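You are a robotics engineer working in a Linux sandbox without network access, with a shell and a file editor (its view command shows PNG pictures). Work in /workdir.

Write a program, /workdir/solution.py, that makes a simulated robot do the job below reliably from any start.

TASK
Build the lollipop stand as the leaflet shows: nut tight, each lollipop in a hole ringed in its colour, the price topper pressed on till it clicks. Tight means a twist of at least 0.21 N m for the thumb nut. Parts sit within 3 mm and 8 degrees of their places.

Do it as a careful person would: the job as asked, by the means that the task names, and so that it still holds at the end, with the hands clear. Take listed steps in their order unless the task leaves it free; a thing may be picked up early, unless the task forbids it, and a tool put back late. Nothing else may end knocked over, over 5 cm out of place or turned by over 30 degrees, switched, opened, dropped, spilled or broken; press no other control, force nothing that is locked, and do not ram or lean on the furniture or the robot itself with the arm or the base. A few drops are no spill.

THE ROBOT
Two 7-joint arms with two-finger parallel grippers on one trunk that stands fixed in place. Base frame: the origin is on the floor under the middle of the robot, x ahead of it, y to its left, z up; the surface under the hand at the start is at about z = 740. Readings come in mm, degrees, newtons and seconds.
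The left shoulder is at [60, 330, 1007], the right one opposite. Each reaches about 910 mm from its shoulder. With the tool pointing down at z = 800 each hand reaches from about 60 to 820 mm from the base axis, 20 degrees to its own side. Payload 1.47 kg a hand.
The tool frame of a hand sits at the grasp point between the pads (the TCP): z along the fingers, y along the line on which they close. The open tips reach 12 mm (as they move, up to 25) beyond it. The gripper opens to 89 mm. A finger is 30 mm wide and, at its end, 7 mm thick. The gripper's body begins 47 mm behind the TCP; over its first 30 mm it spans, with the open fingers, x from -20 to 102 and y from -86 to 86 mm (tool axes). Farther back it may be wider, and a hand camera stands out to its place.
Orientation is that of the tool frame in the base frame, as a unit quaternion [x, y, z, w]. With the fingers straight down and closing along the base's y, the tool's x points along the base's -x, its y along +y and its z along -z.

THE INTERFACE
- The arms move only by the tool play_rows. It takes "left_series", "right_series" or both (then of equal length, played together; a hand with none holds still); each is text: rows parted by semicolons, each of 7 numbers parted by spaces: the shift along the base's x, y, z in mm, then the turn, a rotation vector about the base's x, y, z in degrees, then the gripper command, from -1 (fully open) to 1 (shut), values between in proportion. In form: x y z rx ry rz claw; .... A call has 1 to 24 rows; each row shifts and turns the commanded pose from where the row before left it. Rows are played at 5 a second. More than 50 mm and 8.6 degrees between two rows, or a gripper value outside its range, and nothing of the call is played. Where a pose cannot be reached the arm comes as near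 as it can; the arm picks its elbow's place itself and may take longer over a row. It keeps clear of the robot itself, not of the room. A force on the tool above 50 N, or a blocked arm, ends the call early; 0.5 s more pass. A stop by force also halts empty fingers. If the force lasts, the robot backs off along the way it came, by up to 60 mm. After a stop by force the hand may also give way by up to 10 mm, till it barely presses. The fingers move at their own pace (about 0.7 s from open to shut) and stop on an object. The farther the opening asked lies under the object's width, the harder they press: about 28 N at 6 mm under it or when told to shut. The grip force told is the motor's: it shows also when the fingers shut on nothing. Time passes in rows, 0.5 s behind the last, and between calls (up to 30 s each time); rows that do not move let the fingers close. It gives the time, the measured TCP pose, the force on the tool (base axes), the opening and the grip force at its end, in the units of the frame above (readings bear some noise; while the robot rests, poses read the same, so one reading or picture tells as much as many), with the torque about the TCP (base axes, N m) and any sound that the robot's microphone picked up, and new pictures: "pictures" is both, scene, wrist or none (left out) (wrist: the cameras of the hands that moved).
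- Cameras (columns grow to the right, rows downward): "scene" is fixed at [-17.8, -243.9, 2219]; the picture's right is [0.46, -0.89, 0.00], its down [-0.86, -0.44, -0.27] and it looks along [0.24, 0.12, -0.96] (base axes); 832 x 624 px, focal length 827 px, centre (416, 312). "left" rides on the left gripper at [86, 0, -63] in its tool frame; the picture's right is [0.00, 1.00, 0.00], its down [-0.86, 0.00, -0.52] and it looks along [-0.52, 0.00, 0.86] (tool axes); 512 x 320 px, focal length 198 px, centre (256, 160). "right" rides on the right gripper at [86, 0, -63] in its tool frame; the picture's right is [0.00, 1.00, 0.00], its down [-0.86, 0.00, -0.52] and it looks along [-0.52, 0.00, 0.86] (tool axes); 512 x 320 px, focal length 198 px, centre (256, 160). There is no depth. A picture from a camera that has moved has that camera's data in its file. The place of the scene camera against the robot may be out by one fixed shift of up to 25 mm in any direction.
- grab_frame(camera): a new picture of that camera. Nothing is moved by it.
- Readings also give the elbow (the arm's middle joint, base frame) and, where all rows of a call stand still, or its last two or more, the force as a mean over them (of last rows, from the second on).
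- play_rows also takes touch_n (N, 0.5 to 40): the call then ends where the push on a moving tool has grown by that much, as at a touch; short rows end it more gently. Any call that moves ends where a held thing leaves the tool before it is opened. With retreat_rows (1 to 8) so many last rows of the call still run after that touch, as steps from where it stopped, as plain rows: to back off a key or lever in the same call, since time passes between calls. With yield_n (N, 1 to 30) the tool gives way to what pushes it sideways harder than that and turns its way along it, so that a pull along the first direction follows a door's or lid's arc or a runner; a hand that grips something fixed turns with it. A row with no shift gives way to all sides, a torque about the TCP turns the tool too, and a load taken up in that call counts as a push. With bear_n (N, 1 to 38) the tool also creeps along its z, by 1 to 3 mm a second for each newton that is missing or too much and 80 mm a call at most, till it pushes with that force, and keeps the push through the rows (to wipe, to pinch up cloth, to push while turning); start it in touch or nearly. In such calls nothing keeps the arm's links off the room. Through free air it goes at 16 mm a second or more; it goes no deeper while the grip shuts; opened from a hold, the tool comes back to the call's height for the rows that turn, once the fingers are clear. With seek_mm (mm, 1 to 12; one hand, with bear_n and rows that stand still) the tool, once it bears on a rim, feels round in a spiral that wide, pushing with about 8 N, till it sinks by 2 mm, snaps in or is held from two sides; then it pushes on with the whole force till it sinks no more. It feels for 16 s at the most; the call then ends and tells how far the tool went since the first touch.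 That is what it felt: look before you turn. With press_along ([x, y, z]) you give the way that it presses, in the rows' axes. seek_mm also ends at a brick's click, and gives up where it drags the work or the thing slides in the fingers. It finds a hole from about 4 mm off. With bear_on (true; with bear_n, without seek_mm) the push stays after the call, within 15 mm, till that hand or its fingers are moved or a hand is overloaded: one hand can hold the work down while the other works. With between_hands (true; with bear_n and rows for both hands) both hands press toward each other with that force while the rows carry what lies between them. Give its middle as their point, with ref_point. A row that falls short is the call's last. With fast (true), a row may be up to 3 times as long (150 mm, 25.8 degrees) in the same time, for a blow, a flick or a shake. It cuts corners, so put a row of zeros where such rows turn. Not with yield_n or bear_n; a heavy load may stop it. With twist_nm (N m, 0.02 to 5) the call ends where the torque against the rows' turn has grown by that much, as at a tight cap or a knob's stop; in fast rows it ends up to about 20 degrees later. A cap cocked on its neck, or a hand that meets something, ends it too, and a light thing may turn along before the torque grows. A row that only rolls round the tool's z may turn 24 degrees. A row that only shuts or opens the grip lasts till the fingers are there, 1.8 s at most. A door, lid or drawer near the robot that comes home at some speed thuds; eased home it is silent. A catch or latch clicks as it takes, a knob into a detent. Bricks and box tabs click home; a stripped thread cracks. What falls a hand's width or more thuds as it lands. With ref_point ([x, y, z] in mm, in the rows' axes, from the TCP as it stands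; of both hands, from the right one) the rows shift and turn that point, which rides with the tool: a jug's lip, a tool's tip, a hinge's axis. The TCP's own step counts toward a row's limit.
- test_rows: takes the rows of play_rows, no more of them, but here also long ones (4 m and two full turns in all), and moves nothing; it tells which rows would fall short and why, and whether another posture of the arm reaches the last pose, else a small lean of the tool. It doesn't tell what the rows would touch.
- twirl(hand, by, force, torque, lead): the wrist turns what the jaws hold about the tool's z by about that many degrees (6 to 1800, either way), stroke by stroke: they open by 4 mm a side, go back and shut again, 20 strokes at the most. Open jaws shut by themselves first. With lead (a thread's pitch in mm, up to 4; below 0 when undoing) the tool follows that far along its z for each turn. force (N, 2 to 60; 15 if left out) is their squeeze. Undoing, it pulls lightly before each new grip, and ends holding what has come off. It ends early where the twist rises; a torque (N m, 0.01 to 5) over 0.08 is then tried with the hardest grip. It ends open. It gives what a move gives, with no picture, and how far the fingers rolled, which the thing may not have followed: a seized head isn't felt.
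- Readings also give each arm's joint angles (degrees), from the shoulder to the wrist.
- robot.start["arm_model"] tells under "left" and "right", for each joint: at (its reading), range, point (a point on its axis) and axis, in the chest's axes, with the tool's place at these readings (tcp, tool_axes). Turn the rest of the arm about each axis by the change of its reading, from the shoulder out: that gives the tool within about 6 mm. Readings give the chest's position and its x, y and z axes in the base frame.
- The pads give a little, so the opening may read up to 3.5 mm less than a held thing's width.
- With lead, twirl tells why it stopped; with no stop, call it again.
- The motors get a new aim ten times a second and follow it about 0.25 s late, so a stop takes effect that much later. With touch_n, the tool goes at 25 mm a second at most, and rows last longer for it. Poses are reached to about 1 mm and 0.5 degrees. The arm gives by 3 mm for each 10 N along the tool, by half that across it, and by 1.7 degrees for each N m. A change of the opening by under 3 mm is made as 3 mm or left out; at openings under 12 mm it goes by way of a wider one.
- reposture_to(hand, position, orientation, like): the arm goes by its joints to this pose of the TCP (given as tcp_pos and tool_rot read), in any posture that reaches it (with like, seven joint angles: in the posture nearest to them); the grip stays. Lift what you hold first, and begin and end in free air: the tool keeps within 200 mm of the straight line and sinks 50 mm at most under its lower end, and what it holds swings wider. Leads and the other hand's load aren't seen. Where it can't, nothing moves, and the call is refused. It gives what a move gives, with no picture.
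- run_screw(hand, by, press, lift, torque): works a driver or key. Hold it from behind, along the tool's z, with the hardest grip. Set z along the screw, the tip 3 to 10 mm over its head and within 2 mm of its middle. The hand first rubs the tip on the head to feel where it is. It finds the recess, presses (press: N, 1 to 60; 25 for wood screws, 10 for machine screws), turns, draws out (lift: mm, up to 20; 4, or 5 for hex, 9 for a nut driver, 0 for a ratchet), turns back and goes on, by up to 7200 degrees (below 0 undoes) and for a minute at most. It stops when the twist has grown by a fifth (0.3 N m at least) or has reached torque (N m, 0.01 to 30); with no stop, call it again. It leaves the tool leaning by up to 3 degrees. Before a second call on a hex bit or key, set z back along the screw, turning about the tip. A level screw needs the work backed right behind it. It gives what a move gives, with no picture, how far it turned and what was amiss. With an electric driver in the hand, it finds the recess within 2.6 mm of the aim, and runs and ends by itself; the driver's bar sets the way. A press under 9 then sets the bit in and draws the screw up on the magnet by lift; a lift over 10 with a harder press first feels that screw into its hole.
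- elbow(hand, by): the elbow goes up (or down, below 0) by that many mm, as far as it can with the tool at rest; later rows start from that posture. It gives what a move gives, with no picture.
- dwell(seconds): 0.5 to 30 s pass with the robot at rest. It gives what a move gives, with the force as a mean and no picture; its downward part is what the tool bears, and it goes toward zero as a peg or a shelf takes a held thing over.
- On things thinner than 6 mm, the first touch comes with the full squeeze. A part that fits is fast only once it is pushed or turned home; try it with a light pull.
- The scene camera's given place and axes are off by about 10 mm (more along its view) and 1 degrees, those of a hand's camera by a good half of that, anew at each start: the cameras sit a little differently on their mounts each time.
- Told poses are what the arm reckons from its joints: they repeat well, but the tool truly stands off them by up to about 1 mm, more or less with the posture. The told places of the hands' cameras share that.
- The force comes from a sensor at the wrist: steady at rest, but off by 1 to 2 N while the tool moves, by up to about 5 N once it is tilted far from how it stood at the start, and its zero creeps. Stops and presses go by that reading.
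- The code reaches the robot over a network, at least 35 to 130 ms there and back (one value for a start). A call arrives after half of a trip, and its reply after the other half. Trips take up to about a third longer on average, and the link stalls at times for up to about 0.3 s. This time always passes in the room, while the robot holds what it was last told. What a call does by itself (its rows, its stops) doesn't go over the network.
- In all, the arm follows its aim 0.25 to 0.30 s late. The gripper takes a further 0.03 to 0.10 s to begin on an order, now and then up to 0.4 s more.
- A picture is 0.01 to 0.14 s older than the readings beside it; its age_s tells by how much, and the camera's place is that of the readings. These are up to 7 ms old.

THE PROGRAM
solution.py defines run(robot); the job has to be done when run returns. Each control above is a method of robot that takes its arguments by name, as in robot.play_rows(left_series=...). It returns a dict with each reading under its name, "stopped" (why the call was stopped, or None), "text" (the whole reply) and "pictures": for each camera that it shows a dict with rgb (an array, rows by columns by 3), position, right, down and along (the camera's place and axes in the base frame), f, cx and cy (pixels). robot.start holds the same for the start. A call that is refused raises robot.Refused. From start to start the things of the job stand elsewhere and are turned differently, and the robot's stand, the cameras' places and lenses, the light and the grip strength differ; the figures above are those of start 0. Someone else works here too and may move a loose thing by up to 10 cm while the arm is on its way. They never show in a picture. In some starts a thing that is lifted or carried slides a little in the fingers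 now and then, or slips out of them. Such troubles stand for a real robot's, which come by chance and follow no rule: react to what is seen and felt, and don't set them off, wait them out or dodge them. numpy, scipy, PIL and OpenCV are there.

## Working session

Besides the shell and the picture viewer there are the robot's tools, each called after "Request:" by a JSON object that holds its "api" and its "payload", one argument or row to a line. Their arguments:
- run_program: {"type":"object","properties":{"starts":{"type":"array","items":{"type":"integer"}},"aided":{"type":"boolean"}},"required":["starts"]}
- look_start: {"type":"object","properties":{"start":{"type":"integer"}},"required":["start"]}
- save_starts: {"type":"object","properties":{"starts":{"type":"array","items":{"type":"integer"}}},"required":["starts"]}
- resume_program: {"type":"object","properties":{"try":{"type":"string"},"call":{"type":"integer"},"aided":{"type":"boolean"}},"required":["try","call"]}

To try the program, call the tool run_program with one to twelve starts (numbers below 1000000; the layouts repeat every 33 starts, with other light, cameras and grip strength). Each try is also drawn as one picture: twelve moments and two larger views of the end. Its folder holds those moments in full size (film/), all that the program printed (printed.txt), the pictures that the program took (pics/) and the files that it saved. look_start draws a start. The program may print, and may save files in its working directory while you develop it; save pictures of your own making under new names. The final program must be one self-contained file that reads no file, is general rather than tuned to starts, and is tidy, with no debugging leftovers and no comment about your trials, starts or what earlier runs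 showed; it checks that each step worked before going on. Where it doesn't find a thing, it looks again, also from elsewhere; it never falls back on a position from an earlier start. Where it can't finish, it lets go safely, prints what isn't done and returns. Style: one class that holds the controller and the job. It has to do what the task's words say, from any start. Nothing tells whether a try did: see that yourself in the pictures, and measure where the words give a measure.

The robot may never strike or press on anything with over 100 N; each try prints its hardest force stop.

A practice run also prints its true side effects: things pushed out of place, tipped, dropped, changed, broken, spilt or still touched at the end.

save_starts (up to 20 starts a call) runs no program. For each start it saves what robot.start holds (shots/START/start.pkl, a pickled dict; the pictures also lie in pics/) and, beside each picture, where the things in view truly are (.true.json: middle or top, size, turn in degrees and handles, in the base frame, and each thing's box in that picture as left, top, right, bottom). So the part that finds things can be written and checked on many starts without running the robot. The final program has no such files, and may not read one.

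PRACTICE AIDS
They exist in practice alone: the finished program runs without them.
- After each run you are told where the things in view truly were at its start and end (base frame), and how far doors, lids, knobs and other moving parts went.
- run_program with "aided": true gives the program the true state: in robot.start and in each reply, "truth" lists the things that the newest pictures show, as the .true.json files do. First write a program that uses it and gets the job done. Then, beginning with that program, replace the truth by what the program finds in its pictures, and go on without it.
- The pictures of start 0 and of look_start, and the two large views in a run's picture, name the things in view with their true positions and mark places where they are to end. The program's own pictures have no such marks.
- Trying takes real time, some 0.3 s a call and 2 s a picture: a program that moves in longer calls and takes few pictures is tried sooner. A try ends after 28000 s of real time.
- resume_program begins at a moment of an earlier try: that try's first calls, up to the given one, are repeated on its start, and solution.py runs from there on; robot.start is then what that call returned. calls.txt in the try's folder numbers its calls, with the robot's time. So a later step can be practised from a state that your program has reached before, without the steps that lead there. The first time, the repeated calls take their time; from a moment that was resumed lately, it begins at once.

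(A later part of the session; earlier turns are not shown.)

View /workdir/tmp/a.png

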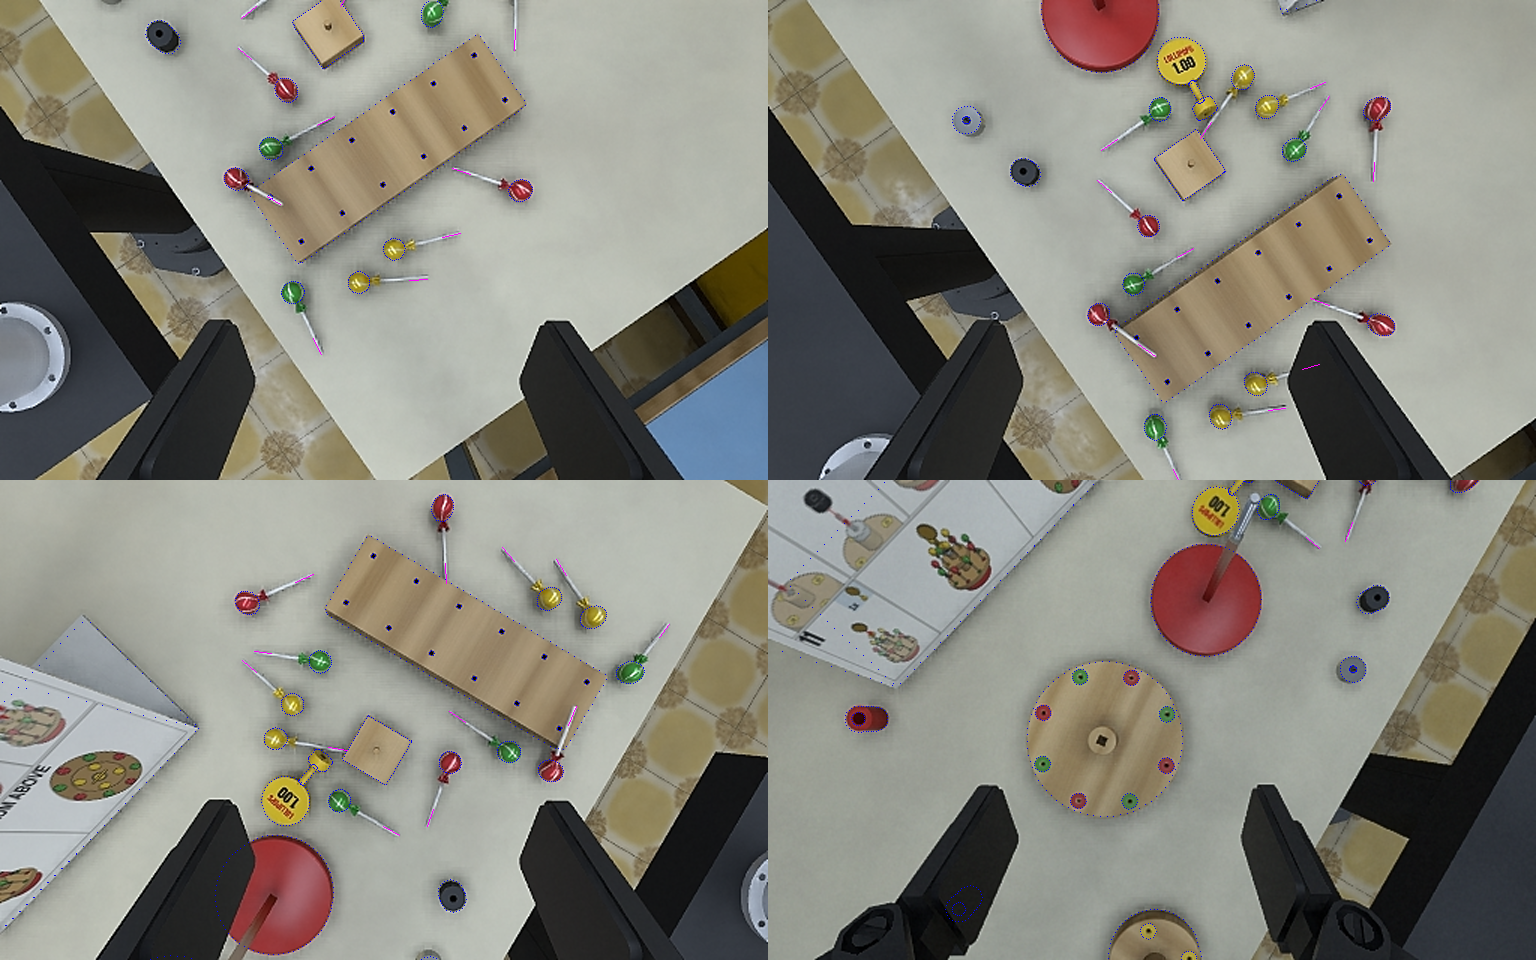

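```bash
cd /workdir && ls -la . src dev tmp | head -120
```

```text
.:
total 44
drwxr-xr-x  9 agent agent 4096 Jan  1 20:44 .
drwxr-xr-x 22 root  root  4096 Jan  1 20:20 ..
drwxr-xr-x  3 agent agent 4096 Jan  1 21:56 dev
drwxr-xr-x  2 agent agent 4096 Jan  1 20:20 pics
drwxr-xr-x 25 agent agent 4096 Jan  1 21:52 runs
drwxr-xr-x 39 agent agent 4096 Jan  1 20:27 shots
-rw-r--r--  1 agent agent 1153 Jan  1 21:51 solution.py
drwxr-xr-x  2 agent agent 4096 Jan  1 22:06 src
drwxr-xr-x  3 agent agent 4096 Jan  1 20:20 start0
drwxr-xr-x  2 agent agent 4096 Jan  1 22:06 tmp

dev:
total 36
drwxr-xr-x 3 agent agent 4096 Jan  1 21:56 .
drwxr-xr-x 9 agent agent 4096 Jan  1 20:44 ..
drwxr-xr-x 2 agent agent 4096 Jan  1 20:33 __pycache__
-rw-r--r-- 1 agent agent 3309 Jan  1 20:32 base.py
-rw-r--r-- 1 agent agent 1252 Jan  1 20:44 exp.py
-rw-r--r-- 1 agent agent 1383 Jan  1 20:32 kin.py
-rw-r--r-- 1 agent agent 4811 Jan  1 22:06 lab.py
-rw-r--r-- 1 agent agent 1897 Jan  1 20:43 vis.py

src:
total 60
drwxr-xr-x 2 agent agent 4096 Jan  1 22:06 .
drwxr-xr-x 9 agent agent 4096 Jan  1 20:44 ..
-rw-r--r-- 1 agent agent 5078 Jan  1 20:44 a_geometry.py
-rw-r--r-- 1 agent agent 8212 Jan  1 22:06 b_models.py
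-rw-r--r-- 1 agent agent 9494 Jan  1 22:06 c_vision.py
-rw-r--r-- 1 agent agent 9159 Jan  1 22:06 d_detect.py
-rw-r--r-- 1 agent agent 4790 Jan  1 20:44 m_motion.py

tmp:
total 4548
drwxr-xr-x 2 agent agent    4096 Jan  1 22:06 .
drwxr-xr-x 9 agent agent    4096 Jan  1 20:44 ..
-rw-r--r-- 1 agent agent 1865216 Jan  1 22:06 a.png
-rw-r--r-- 1 agent agent 2713552 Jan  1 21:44 b.png
-rw-r--r-- 1 agent agent    2371 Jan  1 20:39 cal.py
-rw-r--r-- 1 agent agent     873 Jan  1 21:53 col.py
-rw-r--r-- 1 agent agent    1416 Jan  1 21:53 col2.py
-rw-r--r-- 1 agent agent     611 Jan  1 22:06 d1.py
-rw-r--r-- 1 agent agent     566 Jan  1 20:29 m.py
-rw-r--r-- 1 agent agent     526 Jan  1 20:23 mont.py
-rw-r--r-- 1 agent agent     536 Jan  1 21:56 t1.py
-rw-r--r-- 1 agent agent    3026 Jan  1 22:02 t2.py
-rw-r--r-- 1 agent agent     741 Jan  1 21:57 t3.py
-rw-r--r-- 1 agent agent     744 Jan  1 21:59 t4.py
-rw-r--r-- 1 agent agent    2026 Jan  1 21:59 t5.py
-rw-r--r-- 1 agent agent     703 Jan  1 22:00 t6.py
-rw-r--r-- 1 agent agent     862 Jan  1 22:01 t7.py
-rw-r--r-- 1 agent agent    1151 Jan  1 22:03 t8.py
-rw-r--r-- 1 agent agent    4127 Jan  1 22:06 world36.pkl
```

```bash
cd /workdir && cat src/a_geometry.py src/b_models.py
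```

```text
"""Builds the lollipop stand: threads the parts on the post, tightens the nut,
stands each lollipop in a hole of its colour and presses the price topper on.

Lengths are in mm and angles in degrees; places are in the robot's base frame.
"""
from types import SimpleNamespace

import cv2
import numpy as np
from scipy.optimize import least_squares
from scipy.spatial.transform import Rotation

HANDS = ("left", "right")
OTHER = {"left": "right", "right": "left"}
SIDE = {"left": 1.0, "right": -1.0}
EX, EY, UP = np.eye(3)
DOWN = np.diag([-1.0, 1.0, -1.0])
FULL_GAP = 88.8


# ---------------------------------------------------------------- geometry

def vec(*values):
    return np.array(values, float)


def norm(v):
    return np.linalg.norm(v, axis=-1)


def unit(v):
    v = np.asarray(v, float)
    return v / np.maximum(norm(v), 1e-9)[..., None]


def heading(angle):
    """The level unit vector(s) at this azimuth."""
    a = np.radians(angle)
    return np.stack([np.cos(a), np.sin(a), np.zeros_like(a)], -1)


def azimuth(v):
    return np.degrees(np.arctan2(v[..., 1], v[..., 0]))


def wrap(angle, period=360.0):
    return (angle + period / 2) % period - period / 2


def turn(rotvec):
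    return Rotation.from_rotvec(rotvec, degrees=True).as_matrix()


def rotvec(matrix):
    return Rotation.from_matrix(matrix).as_rotvec(degrees=True)


def swing(a, b):
    """The shortest rotation that takes direction a to direction b."""
    axis = np.cross(a, b)
    return turn(unit(axis) * np.degrees(np.arctan2(norm(axis), a @ b)))


def frame(z, x):
    """The axes with this z, and with an x as near as may be to the given one."""
    z = unit(z)
    y = unit(np.cross(z, x))
    return np.stack([np.cross(y, z), y, z], -1)


def across(axis):
    """Two unit vectors square to an axis and to each other."""
    return frame(axis, EX if abs(axis[0]) < 0.8 else EY).T[:2]


def tool_axes(yaw, lean=0.0):
    """The tool pointing down with its camera looking toward yaw; a lean above 0 lowers the camera."""
    return turn(yaw * UP) @ turn(-lean * EY) @ DOWN


# -------------------------------------------------------------- kinematics

def arm_from_model(model, chest, chest_axes):
    return SimpleNamespace(
        at=np.radians(model["at"]),
        points=np.array(model["point"]) @ chest_axes + chest,
        axes=unit(np.array(model["axis"]) @ chest_axes),
        tcp=np.array(model["tcp"]) @ chest_axes + chest,
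        tool=Rotation.from_matrix((np.array(model["tool_axes"]) @ chest_axes).T).as_matrix())


def forward(arm, joints):
    """Tool places, tool axes, joint points and joint axes for rows of joint angles (radians)."""
    rot, shift = np.tile(np.eye(3), (len(joints), 1, 1)), np.zeros((len(joints), 3))
    points, axes = [], []
    for k, (point, axis) in enumerate(zip(arm.points, arm.axes)):
        points.append(rot @ point + shift)
        axes.append(rot @ axis)
        skew = np.cross(np.eye(3), axis)
        angle = (joints[:, k] - arm.at[k])[:, None, None]
        rot = rot @ (np.eye(3) + np.sin(angle) * skew + (1 - np.cos(angle)) * skew @ skew)
        shift = points[-1] - rot @ point
    return rot @ arm.tcp + shift, rot @ arm.tool, np.stack(points, 1), np.stack(axes, 1)


def postures(arm, places, rots):
    """Elbow-up joint angles (degrees) for tool poses, and a cost for each: inf where out of reach."""
    places, rots = np.reshape(places, (-1, 3)), np.reshape(rots, (-1, 3, 3))
    sense = np.sign(arm.axes[0, 2])
    bearing = azimuth(places - 200 * rots[:, :, 2] - arm.points[0])
    roll = wrap(bearing - azimuth(rots[:, :, 0] + np.cross(rots[:, :, 1], -UP)))
    joints = np.tile(vec(0, 15, 0, 105, 0, 60, 0), (len(places), 1))
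    joints[:, 0], joints[:, 6] = sense * bearing, sense * roll
    joints = np.radians(joints)
    free = [0, 1, 3, 4, 5, 6]
    for _ in range(24):
        place, rot, points, axes = forward(arm, joints)
        error = np.hstack([(places - place) / 300, np.radians(rotvec(rots @ rot.transpose(0, 2, 1)))])
        if np.abs(error).max() < 1e-3:
            break
        jac = np.concatenate([np.cross(axes, place[:, None] - points) / 300, axes], 2)[:, free]
        step = np.linalg.solve(jac @ jac.transpose(0, 2, 1) + 2e-3 * np.eye(6), jac @ error[..., None])[..., 0]
        joints[:, free] += step / np.maximum(1, np.abs(step).max(1) / 0.4)[:, None]
    joints = wrap(np.degrees(joints))
    elbow, twist, bend, roll = joints[:, 3], np.abs(joints[:, 4]), joints[:, 5], np.abs(joints[:, 6])
    strain = np.stack([(roll - 100) / 25, (50 - elbow) / 25, (elbow - 155) / 15, (30 - bend) / 15,
                       (twist - 75) / 30, (bend - 130) / 20], 1)
    cost = (np.maximum(strain, 0) ** 2).sum(1)
    unfit = (norm(error) > 5e-3) | (roll > 135) | (elbow < 22) | (elbow > 174) | (bend < 10) | (twist > 125)
    return joints, np.where(unfit, np.inf, cost)


def split_rotation(rot):
    """A tool orientation as the lean of its z from straight down (a rotation vector) and its yaw."""
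    lean = swing(-UP, rot[:, 2])
    return rotvec(lean), azimuth(-(lean.T @ rot)[:, 0])



# ------------------------------------------------------------------ shapes

def polygon(radius, sides=None):
    """The corners of a regular polygon round a circle, with a flat toward x."""
    sides = sides or 4 * int(np.clip(radius / 2.2, 5, 18))
    return heading((np.arange(sides) + 0.5) * 360 / sides) * radius / np.cos(np.pi / sides)


def oblong(length, width):
    return polygon(0.5, 4) * vec(length, width, 0)


def prism_edges(corners, low, high, spacing, bevel=(0, 0)):
    """Points on a convex prism's edges, with the edge's direction and the normals of the faces that meet there.

    A bevel cuts the top edge back by its width and height."""
    rims = [corners + low * UP, corners + (high - bevel[1]) * UP]
    if bevel[0]:
        rims.append(corners - bevel[0] * unit(corners) + high * UP)
    sides = np.roll(corners, -1, 0) - corners
    walls = [unit(np.cross(sides, upper - lower + 1e-3 * UP)) for lower, upper in zip(rims, rims[1:])]
    faces = [np.tile(-UP, (len(corners), 1)), *walls, np.tile(UP, (len(corners), 1))]
    lines = [line for k, rim in enumerate(rims) for line in zip(rim, np.roll(rim, -1, 0), faces[k], faces[k + 1])]
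    if high - low > 3:
        lines += [line for k, wall in enumerate(walls) for line in zip(*rims[k:k + 2], wall, np.roll(wall, 1, 0))]
    rows = []
    for a, b, face, other in lines:
        count = max(1, round(norm(b - a) / spacing))
        rows += [(a + (k + 0.5) / count * (b - a), unit(b - a), face, other) for k in range(count)]
    return np.array(rows).transpose(1, 0, 2)


def prism(tone, corners, low, high, at=(0, 0, 0), axes=np.eye(3), spacing=3.0, bevel=(0, 0), trust=1.0):
    """A part of a model: a convex outline drawn out along the z of some axes."""
    edges = prism_edges(corners, low, high, spacing, bevel) @ axes.T
    edges[0] += at
    return SimpleNamespace(tone=tone, trust=trust, edges=lambda eye: edges)


def spot(tone, radius, z, at=(0, 0, 0), trust=1.0):
    """A part of a model: a level disc."""
    return prism(tone, polygon(radius), z, z, at, trust=trust)


def ball(tone, radius):
    """A part of a model: a sphere round the origin."""
    circle = prism_edges(polygon(radius, 36), 0, 0, 5)

    def edges(eye):
        nearness = (radius / norm(eye)) ** 2
        facing = circle @ np.vstack([across(unit(eye)), unit(eye)])
        facing[0] = facing[0] * np.sqrt(1 - nearness) + nearness * eye
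        return facing
    return SimpleNamespace(tone=tone, trust=1.0, edges=edges)


def beads(points, radius=0.0):
    """Points with a radius each; solids are sets of these."""
    points = np.reshape(points, (-1, 3))
    return np.c_[points, np.full(len(points), radius)]


def rod(start, end, radius):
    return beads(np.linspace(start, end, int(norm(np.subtract(end, start)) / 3) + 2), radius)


def drum(radius, low, high, step=5.0):
    """Beads on the wall and the top of an upright cylinder."""
    hoops = [(radius, z) for z in np.linspace(low, high, int((high - low) / 8) + 2)]
    hoops += [(r, high) for r in np.arange(radius - 1.4 * step, 0, -1.4 * step)]
    return beads(np.concatenate([r * heading(np.linspace(0, 360, int(6.3 * r / step) + 3)) + z * UP for r, z in hoops]))


def slab(length, width, z, step=5.0):
    """Beads on a level rectangle."""
    x, y = (np.linspace(-size / 2, size / 2, int(size / step) + 2) for size in (length, width))
    return beads(np.stack(np.meshgrid(x, y, z), -1))


def placed(solid, place, rot=np.eye(3)):
    return np.c_[solid[:, :3] @ rot.T + place, solid[:, 3]]


def box_corners(low, high):
    return np.stack(np.meshgrid(*zip(low, high)), -1).reshape(-1, 3)


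# -------------------------------------------------------------- the things

TABLE = 740.0
COLOURS = ("red", "green", "yellow")
HEAD, STICK, HOLE_DEPTH = 12.5, 82.5, 12.5
POST_TOP = 176.0
SIGN = 70.0
RINGS = {"large tier": [(COLOURS[k % 2], 80 * heading(45.0 * k) + 16 * UP) for k in range(8)],
         "small tier": [("yellow", 42 * heading(45.0 + 90 * k) + 16 * UP) for k in range(4)]}
FACING_Y = turn(-90 * EX)
LEANING = turn(18 * EY)

# How far a fit may move a thing: along x, y and z, and about them.
ROUND = vec(30, 30, 0.05, 0.02, 0.02, 0.02)
FLAT = vec(30, 30, 0.05, 0.02, 0.02, 20)
LOOSE = vec(30, 30, 30, 30, 30, 30)
ROLLING = vec(30, 30, 10, 0.02, 0.02, 0.02)


def tier(name, radius, height):
    parts = [prism("wood", polygon(radius + 0.5), -1, 16, spacing=8, trust=0.02)]
    parts += [spot(colour, 9.25, 0, at) for colour, at in RINGS[name]]
    return parts, np.r_[drum(radius, 0, 16), drum(16, 16, height)], FLAT


def lollipop(colour):
    return [ball(colour, HEAD)], np.r_[beads(0 * UP, HEAD), rod(15 * UP, 20 * UP, 5), rod(24 * UP, 80.5 * UP, 2)], ROLLING


# Each kind's parts as they look, its solid, and its slack. Upright things have their origin on the table,
# a lollipop in its head with z along the stick, the topper in its socket's mouth with z toward the sign.
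MODELS = {
    "foot": ([prism("red", polygon(67.5), 0, 9, spacing=6)],
             np.r_[drum(68, 0, 13), rod(16 * UP, 128 * UP, 7), rod(128 * UP, 172 * UP, 4.5)], ROUND),
    "large tier": tier("large tier", 92, 42),
    "small tier": tier("small tier", 56, 38),
    "block": ([prism("wood", oblong(310, 95), 0, 23, spacing=8, trust=0.1)]
              + [prism("dark", oblong(4.5, 4.5), 23, 23, (x, y, 0), trust=0.5)
                 for x in np.arange(-137.5, 140, 55) for y in (-30, 30)],
              np.r_[slab(310, 95, 23), slab(310, 95, 12, 7)], FLAT),
    "peg block": ([prism("wood", oblong(58.5, 58.5), 0, 11, trust=0.1)],
                  np.r_[slab(58.5, 58.5, 11), rod(14 * UP, 21 * UP, 4)], FLAT),
    "leaflet": ([prism("pale", oblong(1, 416), 0, 310, axes=LEANING, spacing=12, trust=0.01),
                 prism("pale", oblong(185, 416), 0, 1, (92, 0, 0), spacing=12, trust=0.01)],
                placed(slab(320, 420, 0, 12) + vec(-160, 0, 0, 2), 0 * UP, LEANING @ turn(90 * EY)), FLAT),
    "topper": ([prism("yellow", polygon(12.5, 28), 0, 14, bevel=(2, 2)), prism("yellow", polygon(4), 16, 41),
                prism("yellow", polygon(28.2), -2.2, 2.2, SIGN * UP, FACING_Y)],
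               np.r_[drum(12.5, 0, 14), rod(14 * UP, 42 * UP, 4), placed(drum(26, 0, 0) + vec(0, 0, 0, 2.3), SIGN * UP, FACING_Y)],
               LOOSE),
    "spacer": ([prism("red", polygon(15), 0, 22), spot("dark", 7.7, 22)], drum(15, 0, 22), ROUND),
    "collar": ([spot("pale", 16, 9), spot("dark", 4.3, 9)], drum(16, 0, 9), ROUND),
    "nut": ([prism("black", polygon(14.7), 0, 14)], drum(15, 0, 14), ROUND),
    **{colour: lollipop(colour) for colour in COLOURS},
}


def make_thing(kind, place, rot=np.eye(3), views=()):
    parts, solid, slack = MODELS[kind]
    return SimpleNamespace(kind=kind, place=np.array(place, float), rot=rot, parts=parts, solid=solid, slack=slack,
                           views=list(views), sighted=0, support=0.0)


def altered(thing, **changes):
    return SimpleNamespace(**{**vars(thing), **changes})


def solid_of(things):
    return np.concatenate([np.zeros((0, 4))] + [placed(t.solid, t.place, t.rot) for t in things])


# ------------------------------------------------------------- the gripper

FINGER_BOXES = 8
MOUNT_SLACK = vec(5, 5, 12, 0.6, 0.6, 0.6)


def tip_reach(gap):
    """How far the finger tips stand out beyond the TCP."""
    return np.interp(gap, [0, 20, 35, 50, 70, FULL_GAP], [25, 25, 24, 22, 18, 12])


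def gripper_boxes(gap):
    """Boxes round the gripper, in the tool frame, each as its low and its high corner."""
    inner, tip = gap / 2, tip_reach(gap)
    finger = [((-15, inner, tip - 12), (15, inner + 7, tip)),
              ((-15, inner, tip - 34), (15, inner + 13.5, tip - 12)),
              ((-16, inner, tip - 52), (16, inner + 24, tip - 34)),
              ((-19, inner, -75), (19, min(inner + 52, 86), tip - 52))]
    mirrored = [((low[0], -high[1], low[2]), (high[0], -low[1], high[2])) for low, high in finger]
    body = [((-21, -53, -80), (36, 53, -47)), ((-30, -55, -115), (38, 55, -80)), ((-45, -55, -260), (45, 55, -115)),
            ((-58, -17, -119), (-30, 17, -81)), ((36, -17, -125), (90, 17, -85)), ((71, -18, -97), (113, 18, -60))]
    return np.array(finger + mirrored + body, float)
```

```bash
cd /workdir && cat src/c_vision.py src/d_detect.py
```

```text
# ---------------------------------------------------------------- pictures

def ramp(value, low, high):
    return np.clip((value - low) / (high - low), 0, 1)


def log_colours(rgb):
    """Redness, yellowness and brightness of each pixel, on log scales."""
    red, green, blue = np.log(cv2.GaussianBlur(rgb.astype(np.float32), (0, 0), 0.6) + 6).transpose(2, 0, 1)
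    return np.dstack([red - green, green - blue, (red + green + blue) / 3])


def make_view(picture, hand, tool, gap):
    """A hand camera's picture, with the pose of the tool when it was taken."""
    told = Rotation.from_matrix(np.array([picture["right"], picture["down"], picture["along"]]).T).as_matrix()
    view = SimpleNamespace(hand=hand, tool=tool, told=(np.array(picture["position"]), told), f=picture["f"],
                           centre=vec(picture["cx"], picture["cy"]) - 0.5, rgb=picture["rgb"].astype(np.float32))
    view.place, view.rot = view.told
    hidden = np.zeros(view.rgb.shape[:2], np.uint8)
    for low, high in gripper_boxes(gap)[:FINGER_BOXES]:
        corners = tool[0] + box_corners(low - 2, high + 2) @ tool[1].T
        cv2.fillConvexPoly(hidden, cv2.convexHull(project(view, corners).astype(np.int32)), 1)
    view.clear = 1 - hidden.astype(np.float32)
    return view


def mount_view(view, mount):
    """Corrects a view's camera pose by a mounting error: a shift and a turn in the camera's axes."""
    place, rot = view.told
    view.place, view.rot = place + rot @ mount[:3], rot @ turn(mount[3:])


def table_colour(views):
    """The table's redness and yellowness as one camera sees it."""
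    points = grid_points(vec(380, -550), vec(680, 650), 8, TABLE)
    colours = [sample(log_colours(v.rgb), project(v, points))[visible(v, points)] for v in views]
    return np.median(np.concatenate(colours), 0)[:2]


def find_tones(view, balance):
    """Gives a view a map, from 0 to 1, of each tone that things can have."""
    colours = log_colours(view.rgb)
    a, b = colours[..., 0] - np.float32(balance[0]), colours[..., 1] - np.float32(balance[1])
    plain = 1 - ramp(np.hypot(a, b), 0.045, 0.1)
    lit = colours[..., 2][(plain > 0.9) & (colours[..., 2] > 4.3)]
    light = colours[..., 2] - np.float32(np.median(lit) if len(lit) > 3000 else 4.9)
    grey = 1 - ramp(np.abs(a), 0.15, 0.3)
    red, yellow = ramp(a - np.maximum(b, 0), 0.15, 0.45), ramp(b - a, 0.17, 0.5) * ramp(a, -0.12, -0.02)
    dark = ramp(-light, 0.55, 0.95)
    view.tones = {
        "red": red, "yellow": yellow, "green": ramp(-a, 0.05, 0.35) * ramp(b, -0.05, 0.1),
        "wood": ramp(a, 0.04, 0.11) * ramp(b, 0.04, 0.13) * (1 - red) * (1 - yellow),
        "pale": np.maximum(ramp(-b, 0.02, 0.08), ramp(light, 0.3, 0.45)) * grey * (1 - dark),
        "black": dark * grey * (1 - ramp(b, 0.1, 0.3)), "dark": dark, "table": plain * (1 - dark),
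        "white": np.clip(-3 * np.clip(b, -0.2, 0.3) - 2 * np.clip(np.abs(a), 0.1, 0.3) + np.clip(light, -0.5, 0.5), -1, 1),
    }


def project(view, points):
    local = (points - view.place) @ view.rot
    return view.centre + view.f * np.clip(local[..., :2] / np.maximum(local[..., 2:], 1e-3), -50, 50)


def sample(layer, pixels):
    """A picture layer's values at pixels; zero outside the picture."""
    shape = pixels.shape[:-1]
    count = int(np.prod(shape))
    padded = np.zeros((count // 1024 + 1, 1024, 2), np.float32)
    padded.reshape(-1, 2)[:count] = pixels.reshape(-1, 2)
    values = cv2.remap(layer, padded, None, cv2.INTER_LINEAR)
    return values.reshape(-1, *layer.shape[2:])[:count].reshape(*shape, *layer.shape[2:])


def visible(view, points):
    return sample(view.clear, project(view, points)) > 0.99


def grid_points(low, high, step, z):
    x, y = np.meshgrid(np.arange(low[0], high[0], step), np.arange(low[1], high[1], step), indexing="ij")
    return np.dstack([x, y, np.full_like(x, z)])


def shown(views, tone, points):
    """How much of a tone the views show at points, as a mean over the views that have them in sight."""
    total, count = 0.0, 0.0
    for view in views:
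        pixels = project(view, points)
        clear = sample(view.clear, pixels)
        total, count = total + clear * sample(view.tones[tone], pixels), count + clear
    return np.float32(total / np.maximum(count, 0.7))


# ---------------------------------------------------------- fitting models

def outline(view, thing):
    """Each part of a thing with its outline in a view: points on it, and the way out of it at each."""
    eye = (view.place - thing.place) @ thing.rot
    for part in thing.parts:
        points, along, face, other = part.edges(eye)
        sight = points - eye
        rim = (np.sum(sight * face, 1) < 0) != (np.sum(sight * other, 1) < 0)
        out = np.cross(along[rim], sight[rim])
        out *= np.sign(np.sum(out * (face + other)[rim], 1))[:, None]
        yield part, thing.place + points[rim] @ thing.rot.T, out @ thing.rot.T


def find_edges(view, tone, points, out, reach):
    """Looks across an outline, up to reach mm each way, for where a tone ends.

    Gives the offsets in pixels, which of them count, and the pixels' change for a shift of each point."""
    local, normal = (points - view.place) @ view.rot, unit((out @ view.rot)[:, :2])
    scale = view.f / local[:, 2]
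    span = np.clip(reach * scale, 1.5, 14)[:, None]
    offsets = np.arange(-np.ceil(span.max()) - 3, np.ceil(span.max()) + 3.1, 0.5)
    pixels = project(view, points)[:, None] + offsets[:, None] * normal[:, None]
    colours, clear = sample(view.rgb, pixels), sample(view.clear, pixels)
    step = norm(colours[:, 7:-5] - colours[:, 5:-7])
    gate = clear[:, :-12] * clear[:, 12:]
    if tone:
        level = sample(view.tones[tone], pixels)
        gate = gate * (level[:, 1:-11] + level[:, 3:-9] - level[:, 9:-3] - level[:, 11:-1]) / 2
    offsets = offsets[6:-6]
    merit = np.sqrt(step) * np.clip(gate, 0, 0.8) ** 2 * np.maximum(1 - 0.6 * (offsets / span) ** 2, 0)
    row, rough = np.arange(len(points)), merit.argmax(1)
    best = (step * (1 - (offsets - offsets[rough, None]) ** 2 / 9))[:, 1:-1].argmax(1) + 1
    before, peak, after = (step[row, best + k] for k in (-1, 0, 1))
    fine = np.clip((after - before) / np.maximum(2 * (2 * peak - before - after), 1e-3), -1, 1)
    slope = np.c_[normal, -np.sum(normal * local[:, :2], 1) / local[:, 2]] * scale[:, None]
    return offsets[best] + 0.5 * fine, (gate[row, rough] > 0.3) & (peak > 4), slope


def edge_rows(thing, reach):
    """For each part and view of a thing: the edges' offsets, and their change with the thing's and the camera's pose."""
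    for view in thing.views:
        if not visible(view, thing.place + thing.solid[::len(thing.solid) // 12 + 1, :3] @ thing.rot.T).any():
            continue
        for part, points, out in outline(view, thing):
            seen = visible(view, points)
            if seen.sum() >= 3:
                offset, good, slope = find_edges(view, part.tone, points[seen], out[seen], reach)
                points, pull = points[seen], slope @ view.rot.T
                by_thing = np.c_[pull, np.radians(np.cross(points - thing.place, pull))]
                by_mount = -np.c_[slope, np.radians(np.cross((points - view.place) @ view.rot, slope))]
                yield view.hand, offset, good * part.trust, norm(slope), by_thing, by_mount


def fit(things, reaches=(8, 4, 2, 1.5), mounts=None):
    """Moves things, each as far as its slack allows, so that their outlines lie on the edges in their views.

    With mounts, the cameras' mounting errors are fitted as well. Each thing is given its support:
    the share of its outline in sight that lies on an edge."""
    count = len(things)
    stiff = np.concatenate([t.slack for t in things] + [MOUNT_SLACK] * len(HANDS)) ** -2.0
    moved = np.zeros((count + len(HANDS), 6))
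    if mounts is not None:
        moved[count:] = [mounts[h] for h in HANDS]
    for reach in reaches:
        blocks = [np.zeros((0, moved.size + 4))]
        for k, thing in enumerate(things):
            for hand, offset, trust, scale, by_thing, by_mount in edge_rows(thing, reach):
                rows = np.zeros((len(offset), *moved.shape))
                rows[:, k], rows[:, count + HANDS.index(hand)] = by_thing, by_mount * (mounts is not None)
                blocks.append(np.c_[np.full(len(offset), k), offset, trust, scale, rows.reshape(len(offset), -1)])
        table = np.concatenate(blocks)
        (owners, offsets, trusts, scales), rows = table[:, :4].T, table[:, 4:]
        change = np.zeros(moved.size)
        for spread in np.geomspace(1, 0.25, 5):
            weight = trusts / (1 + ((offsets - rows @ change) / np.maximum(0.5, spread * reach * scales)) ** 2) ** 2
            change = np.linalg.solve(rows.T * weight @ rows + np.diag(stiff), rows.T * weight @ offsets - stiff * moved.ravel())
        close = (trusts > 0) & (np.abs(offsets - rows @ change) < np.maximum(0.9, 0.9 * scales))
        moved += change.reshape(-1, 6)
        for k, (thing, (shift, spin)) in enumerate(zip(things, change.reshape(-1, 2, 3))):
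            thing.place, thing.rot = thing.place + shift, turn(spin) @ thing.rot
            thing.sighted = np.sum(owners == k)
            thing.support = close[owners == k].sum() / max(thing.sighted, 15)
        if mounts is not None:
            mounts.update(zip(HANDS, moved[count:].copy()))
            for view in (v for t in things for v in t.views):
                mount_view(view, mounts[view.hand])
    return things[0]


# ---------------------------------------------------------- finding things

WHOLE_TABLE = (vec(140, -740), vec(1040, 860))

# How each kind is searched for: its tone, the heights and outline at which that shows, and the turns to try.
SEARCH = {
    "foot": ("red", [9], polygon(66), [0]),
    "large tier": ("wood", [14], polygon(91), [0]),
    "block": ("wood", [20], oblong(310, 95), range(0, 180, 4)),
    "leaflet": ("pale", [2], oblong(50, 416) + 25 * EX, range(-60, 61, 3)),
    "small tier": ("wood", [14], polygon(55), [0]),
    "peg block": ("wood", [9], oblong(58, 58), range(0, 90, 10)),
    "topper": ("yellow", [6, 20], polygon(17), [0]),
    "spacer": ("red", [16], polygon(14), [0]),
    "nut": ("black", [10], polygon(13), [0]),
    "collar": ("pale", [9], polygon(15), [0]),
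    **{colour: (colour, [HEAD, 24, 35], polygon(11), [0]) for colour in COLOURS},
}
COUNTS = {**dict.fromkeys(SEARCH, 1), "spacer": 2, **dict.fromkeys(COLOURS, 4)}


def blanked(views, things):
    """The views, with the tones of these things wiped out."""
    copies = []
    for view in views:
        tones = {tone: layer.copy() for tone, layer in view.tones.items()}
        for thing in things:
            hulls = [(points, [part.tone]) for part, points, _ in outline(view, thing)]
            if thing.kind in ("leaflet", "topper"):
                hulls = [(points, [*COLOURS, "wood", "black", "pale"]) for points, _ in hulls]
            if thing.kind in COLOURS:
                hulls.append((thing.place + drum(7, 10, 24)[:, :3] @ thing.rot.T, [thing.kind]))
            for points, wiped in hulls:
                points = points[(points - view.place) @ view.rot[:, 2] > 15]
                hull = cv2.convexHull(np.round(project(view, points)).astype(np.int32)) if len(points) > 2 else None
                for tone in wiped if hull is not None else ():
                    cv2.fillConvexPoly(tones[tone], hull, 0)
                    cv2.polylines(tones[tone], [hull], True, 0, 3)
        copies.append(altered(view, tones=tones))
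    return copies


def candidates(views, kind, region, count):
    """The likeliest places and turns of a kind: where its tone fills its outline and the table shows round it."""
    tone, heights, corners, yaws = SEARCH[kind]
    size = norm(corners).max()
    step = 2.5 if size < 45 else 5.0
    half = int((size + 22) / step)
    best, turns, levels = -1.0, 0.0, 0.0
    for height in heights:
        grid = grid_points(*region, step, TABLE + height)
        own, table = shown(views, tone, grid), shown(views, "table", grid)
        for yaw in yaws:
            inside = np.zeros((2 * half + 1, 2 * half + 1), np.uint8)
            pixels = (corners @ turn(yaw * UP).T)[:, 1::-1] / step + half
            cv2.fillConvexPoly(inside, np.round(16 * pixels).astype(np.int32), 1, shift=4)
            away = cv2.distanceTransform(1 - inside, cv2.DIST_L2, 3) * step
            band = np.float32((away > 6) & (away < 18))
            if kind == "leaflet":
                band *= (np.stack(np.indices(band.shape), -1) - half) @ heading(yaw)[:2] * step < 50
            score = (cv2.filter2D(own, -1, inside / np.float32(inside.sum()))
                     * (0.4 + cv2.filter2D(0.6 * table - 0.3 * own, -1, band / band.sum())))
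            better = score > best
            best, turns, levels = np.maximum(score, best), np.where(better, yaw, turns), np.where(better, height, levels)
    found = []
    while len(found) < count and best.max() > 0.15:
        cell = np.unravel_index(best.argmax(), best.shape)
        found.append((vec(*grid[cell][:2], TABLE + levels[cell]), float(turns[cell])))
        best[norm(grid - grid[cell]) < 1.5 * norm(corners).min()] = 0
    return found


def stick_merit(views, colour, head, ways):
    """How well a white stick, and the wrapper's twist at its root, show along each of some directions from a head."""
    total, count = 0.0, 1e-6
    for view in views:
        if not visible(view, head[None])[0]:
            continue
        points = head + ways[:, None] * np.r_[np.arange(28, 81, 4.0), 89, 93][:, None]
        sight = points - view.place
        aside = unit(np.cross(ways[:, None], sight)) * np.maximum(4.5, 2.6 * norm(sight) / view.f)[..., None]
        middle, left, right = (sample(view.tones["white"], project(view, points + k * aside)) for k in (0, 1, -1))
        seen = visible(view, points)
        ridge = np.clip(middle - 0.6 * np.maximum(left, right) - 0.4 * np.minimum(left, right), -0.1, 0.5) * seen
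        ridge = np.minimum(ridge, np.maximum(middle - np.maximum(left, right), 0) * 3)
        twist = sample(view.tones[colour], project(view, head + ways[:, None] * vec(17, 21)[:, None])).mean(1)
        total = total + ridge[:, :-2].sum(1) - np.maximum(ridge[:, -2:], 0).sum(1) + 1.5 * twist
        count += 14
    return total / count + np.zeros(len(ways))


def directions(azimuths, elevations):
    az, el = (v.ravel() for v in np.meshgrid(azimuths, elevations))
    return heading(az) * np.cos(np.radians(el))[:, None] + UP * np.sin(np.radians(el))[:, None]


def fit_lollipop(thing, reaches=(8, 4, 2, 1.5)):
    """Fits a lying lollipop's head, then finds its stick."""
    fit([thing], reaches)
    if thing.place[2] < TABLE + HEAD + 4:
        sight = unit(np.mean([unit(thing.place - v.place) for v in thing.views], 0))
        thing.place = thing.place + sight * (TABLE + HEAD - thing.place[2]) / min(sight[2], -0.5)
        fit([thing], (3, 1.5)) if len(thing.views) > 8 else None
    resting = -np.degrees(np.arcsin((HEAD - 2) / (STICK - 2)))
    ways = directions(np.arange(0, 360, 2.0), resting + np.arange(-24, 49, 6))
    for _ in range(2):
        slope = np.degrees(np.arcsin(ways[:, 2]))
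        merit = stick_merit(thing.views, thing.kind, thing.place, ways) * (1 - 0.06 * ramp(np.abs(slope - resting), 0, 4))
        best = merit.argmax()
        thing.rot, thing.stick = frame(ways[best], UP), merit[best]
        ways = directions(azimuth(ways[best]) + np.arange(-3, 3.1, 0.5), slope[best] + np.arange(-6, 6.1, 1.5))
    return thing


def fit_topper(views, near):
    """Tries the topper in all lies round a place where its sign may be, and fits the likeliest."""
    marks = np.r_[placed(beads(r * heading(np.arange(0, 360, 45.0))), SIGN * UP, FACING_Y) if (r := 23) else 0,
                  rod(18 * UP, 38 * UP, 0)[::2], beads(8 * heading(np.arange(0, 360, 90.0)) + 7 * UP),
                  beads(vec(0, 0, 3)), beads(vec(0, 0, 11))][:, :3] - SIGN * UP
    rots = np.array([frame(way, np.cross(UP, way)) @ turn(roll * UP)
                     for way in directions(np.arange(0, 360, 8.0), [-20, -7, 7, 20, 35]) for roll in range(0, 180, 30)])
    tries = []
    for shift in (vec(x, y, z) for x in (-7, 0, 7) for y in (-7, 0, 7) for z in (5, 17, 28)):
        sign = vec(near[0], near[1], TABLE) + shift
        points = sign + marks @ rots.transpose(0, 2, 1)
        merit = shown(views, "yellow", points).mean(1) - (points[..., 2].min(1) < TABLE - 6)
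        tries.append((merit.max(), sign, rots[merit.argmax()]))
    tries.sort(key=lambda entry: -entry[0])
    fits = [fit([make_thing("topper", sign - SIGN * rot[:, 2], rot, views)], (10, 7, 5, 3, 2)) for _, sign, rot in tries[:4]]
    return max(fits, key=lambda t: t.support)


def examine(views, kind, place, yaw, rough):
    """Fits a kind at a candidate place."""
    views = [v for v in views if visible(v, place + np.r_[0 * UP[None], SEARCH[kind][2]]).any()]
    if kind == "topper":
        return fit_topper(views, place)
    if kind in COLOURS:
        return fit_lollipop(make_thing(kind, place, views=views))
    place = vec(place[0], place[1], TABLE)
    if kind in RINGS:
        yaws = np.arange(0, 90, 2.0)
        yaw = yaws[sum(shown(views, colour, place + at @ turn(yaws[:, None] * UP).transpose(0, 2, 1))
                       for colour, at in RINGS[kind]).argmax()]
    return fit([make_thing(kind, place, turn(yaw * UP), views)], (14, 8, 5) if rough else (10, 5, 3, 2))


def detect(views, kinds, region, known=(), rough=False):
    """Things of these kinds that the views show in a region of the table, other than the known ones."""
    found = []
    fresh = blanked(views, known)
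    for kind in kinds:
        wanted = COUNTS[kind] - sum(t.kind == kind for t in known)
        if wanted <= 0:
            continue
        tried = [examine(views, kind, place, yaw, rough)
                 for place, yaw in candidates(fresh, kind, region, 1 if rough else wanted + 3)]
        kept = []
        for thing in sorted(tried, key=lambda t: -t.support):
            alone = all(norm(thing.place - other.place) > 18 for other in [*known, *found, *kept] if other.kind != "leaflet")
            if len(kept) < wanted and alone and (rough or credible(thing)):
                kept.append(thing)
        found += kept
        fresh = blanked(fresh, kept)
    return found


def credible(thing):
    print('   ', thing.kind, thing.place.round(), round(thing.support, 2), thing.sighted, round(getattr(thing, 'stick', 0), 2)) if VERBOSE else 0
    return thing.support > (0.25 if thing.kind == "leaflet" else 0.4) and getattr(thing, "stick", 1) > 0.1
```

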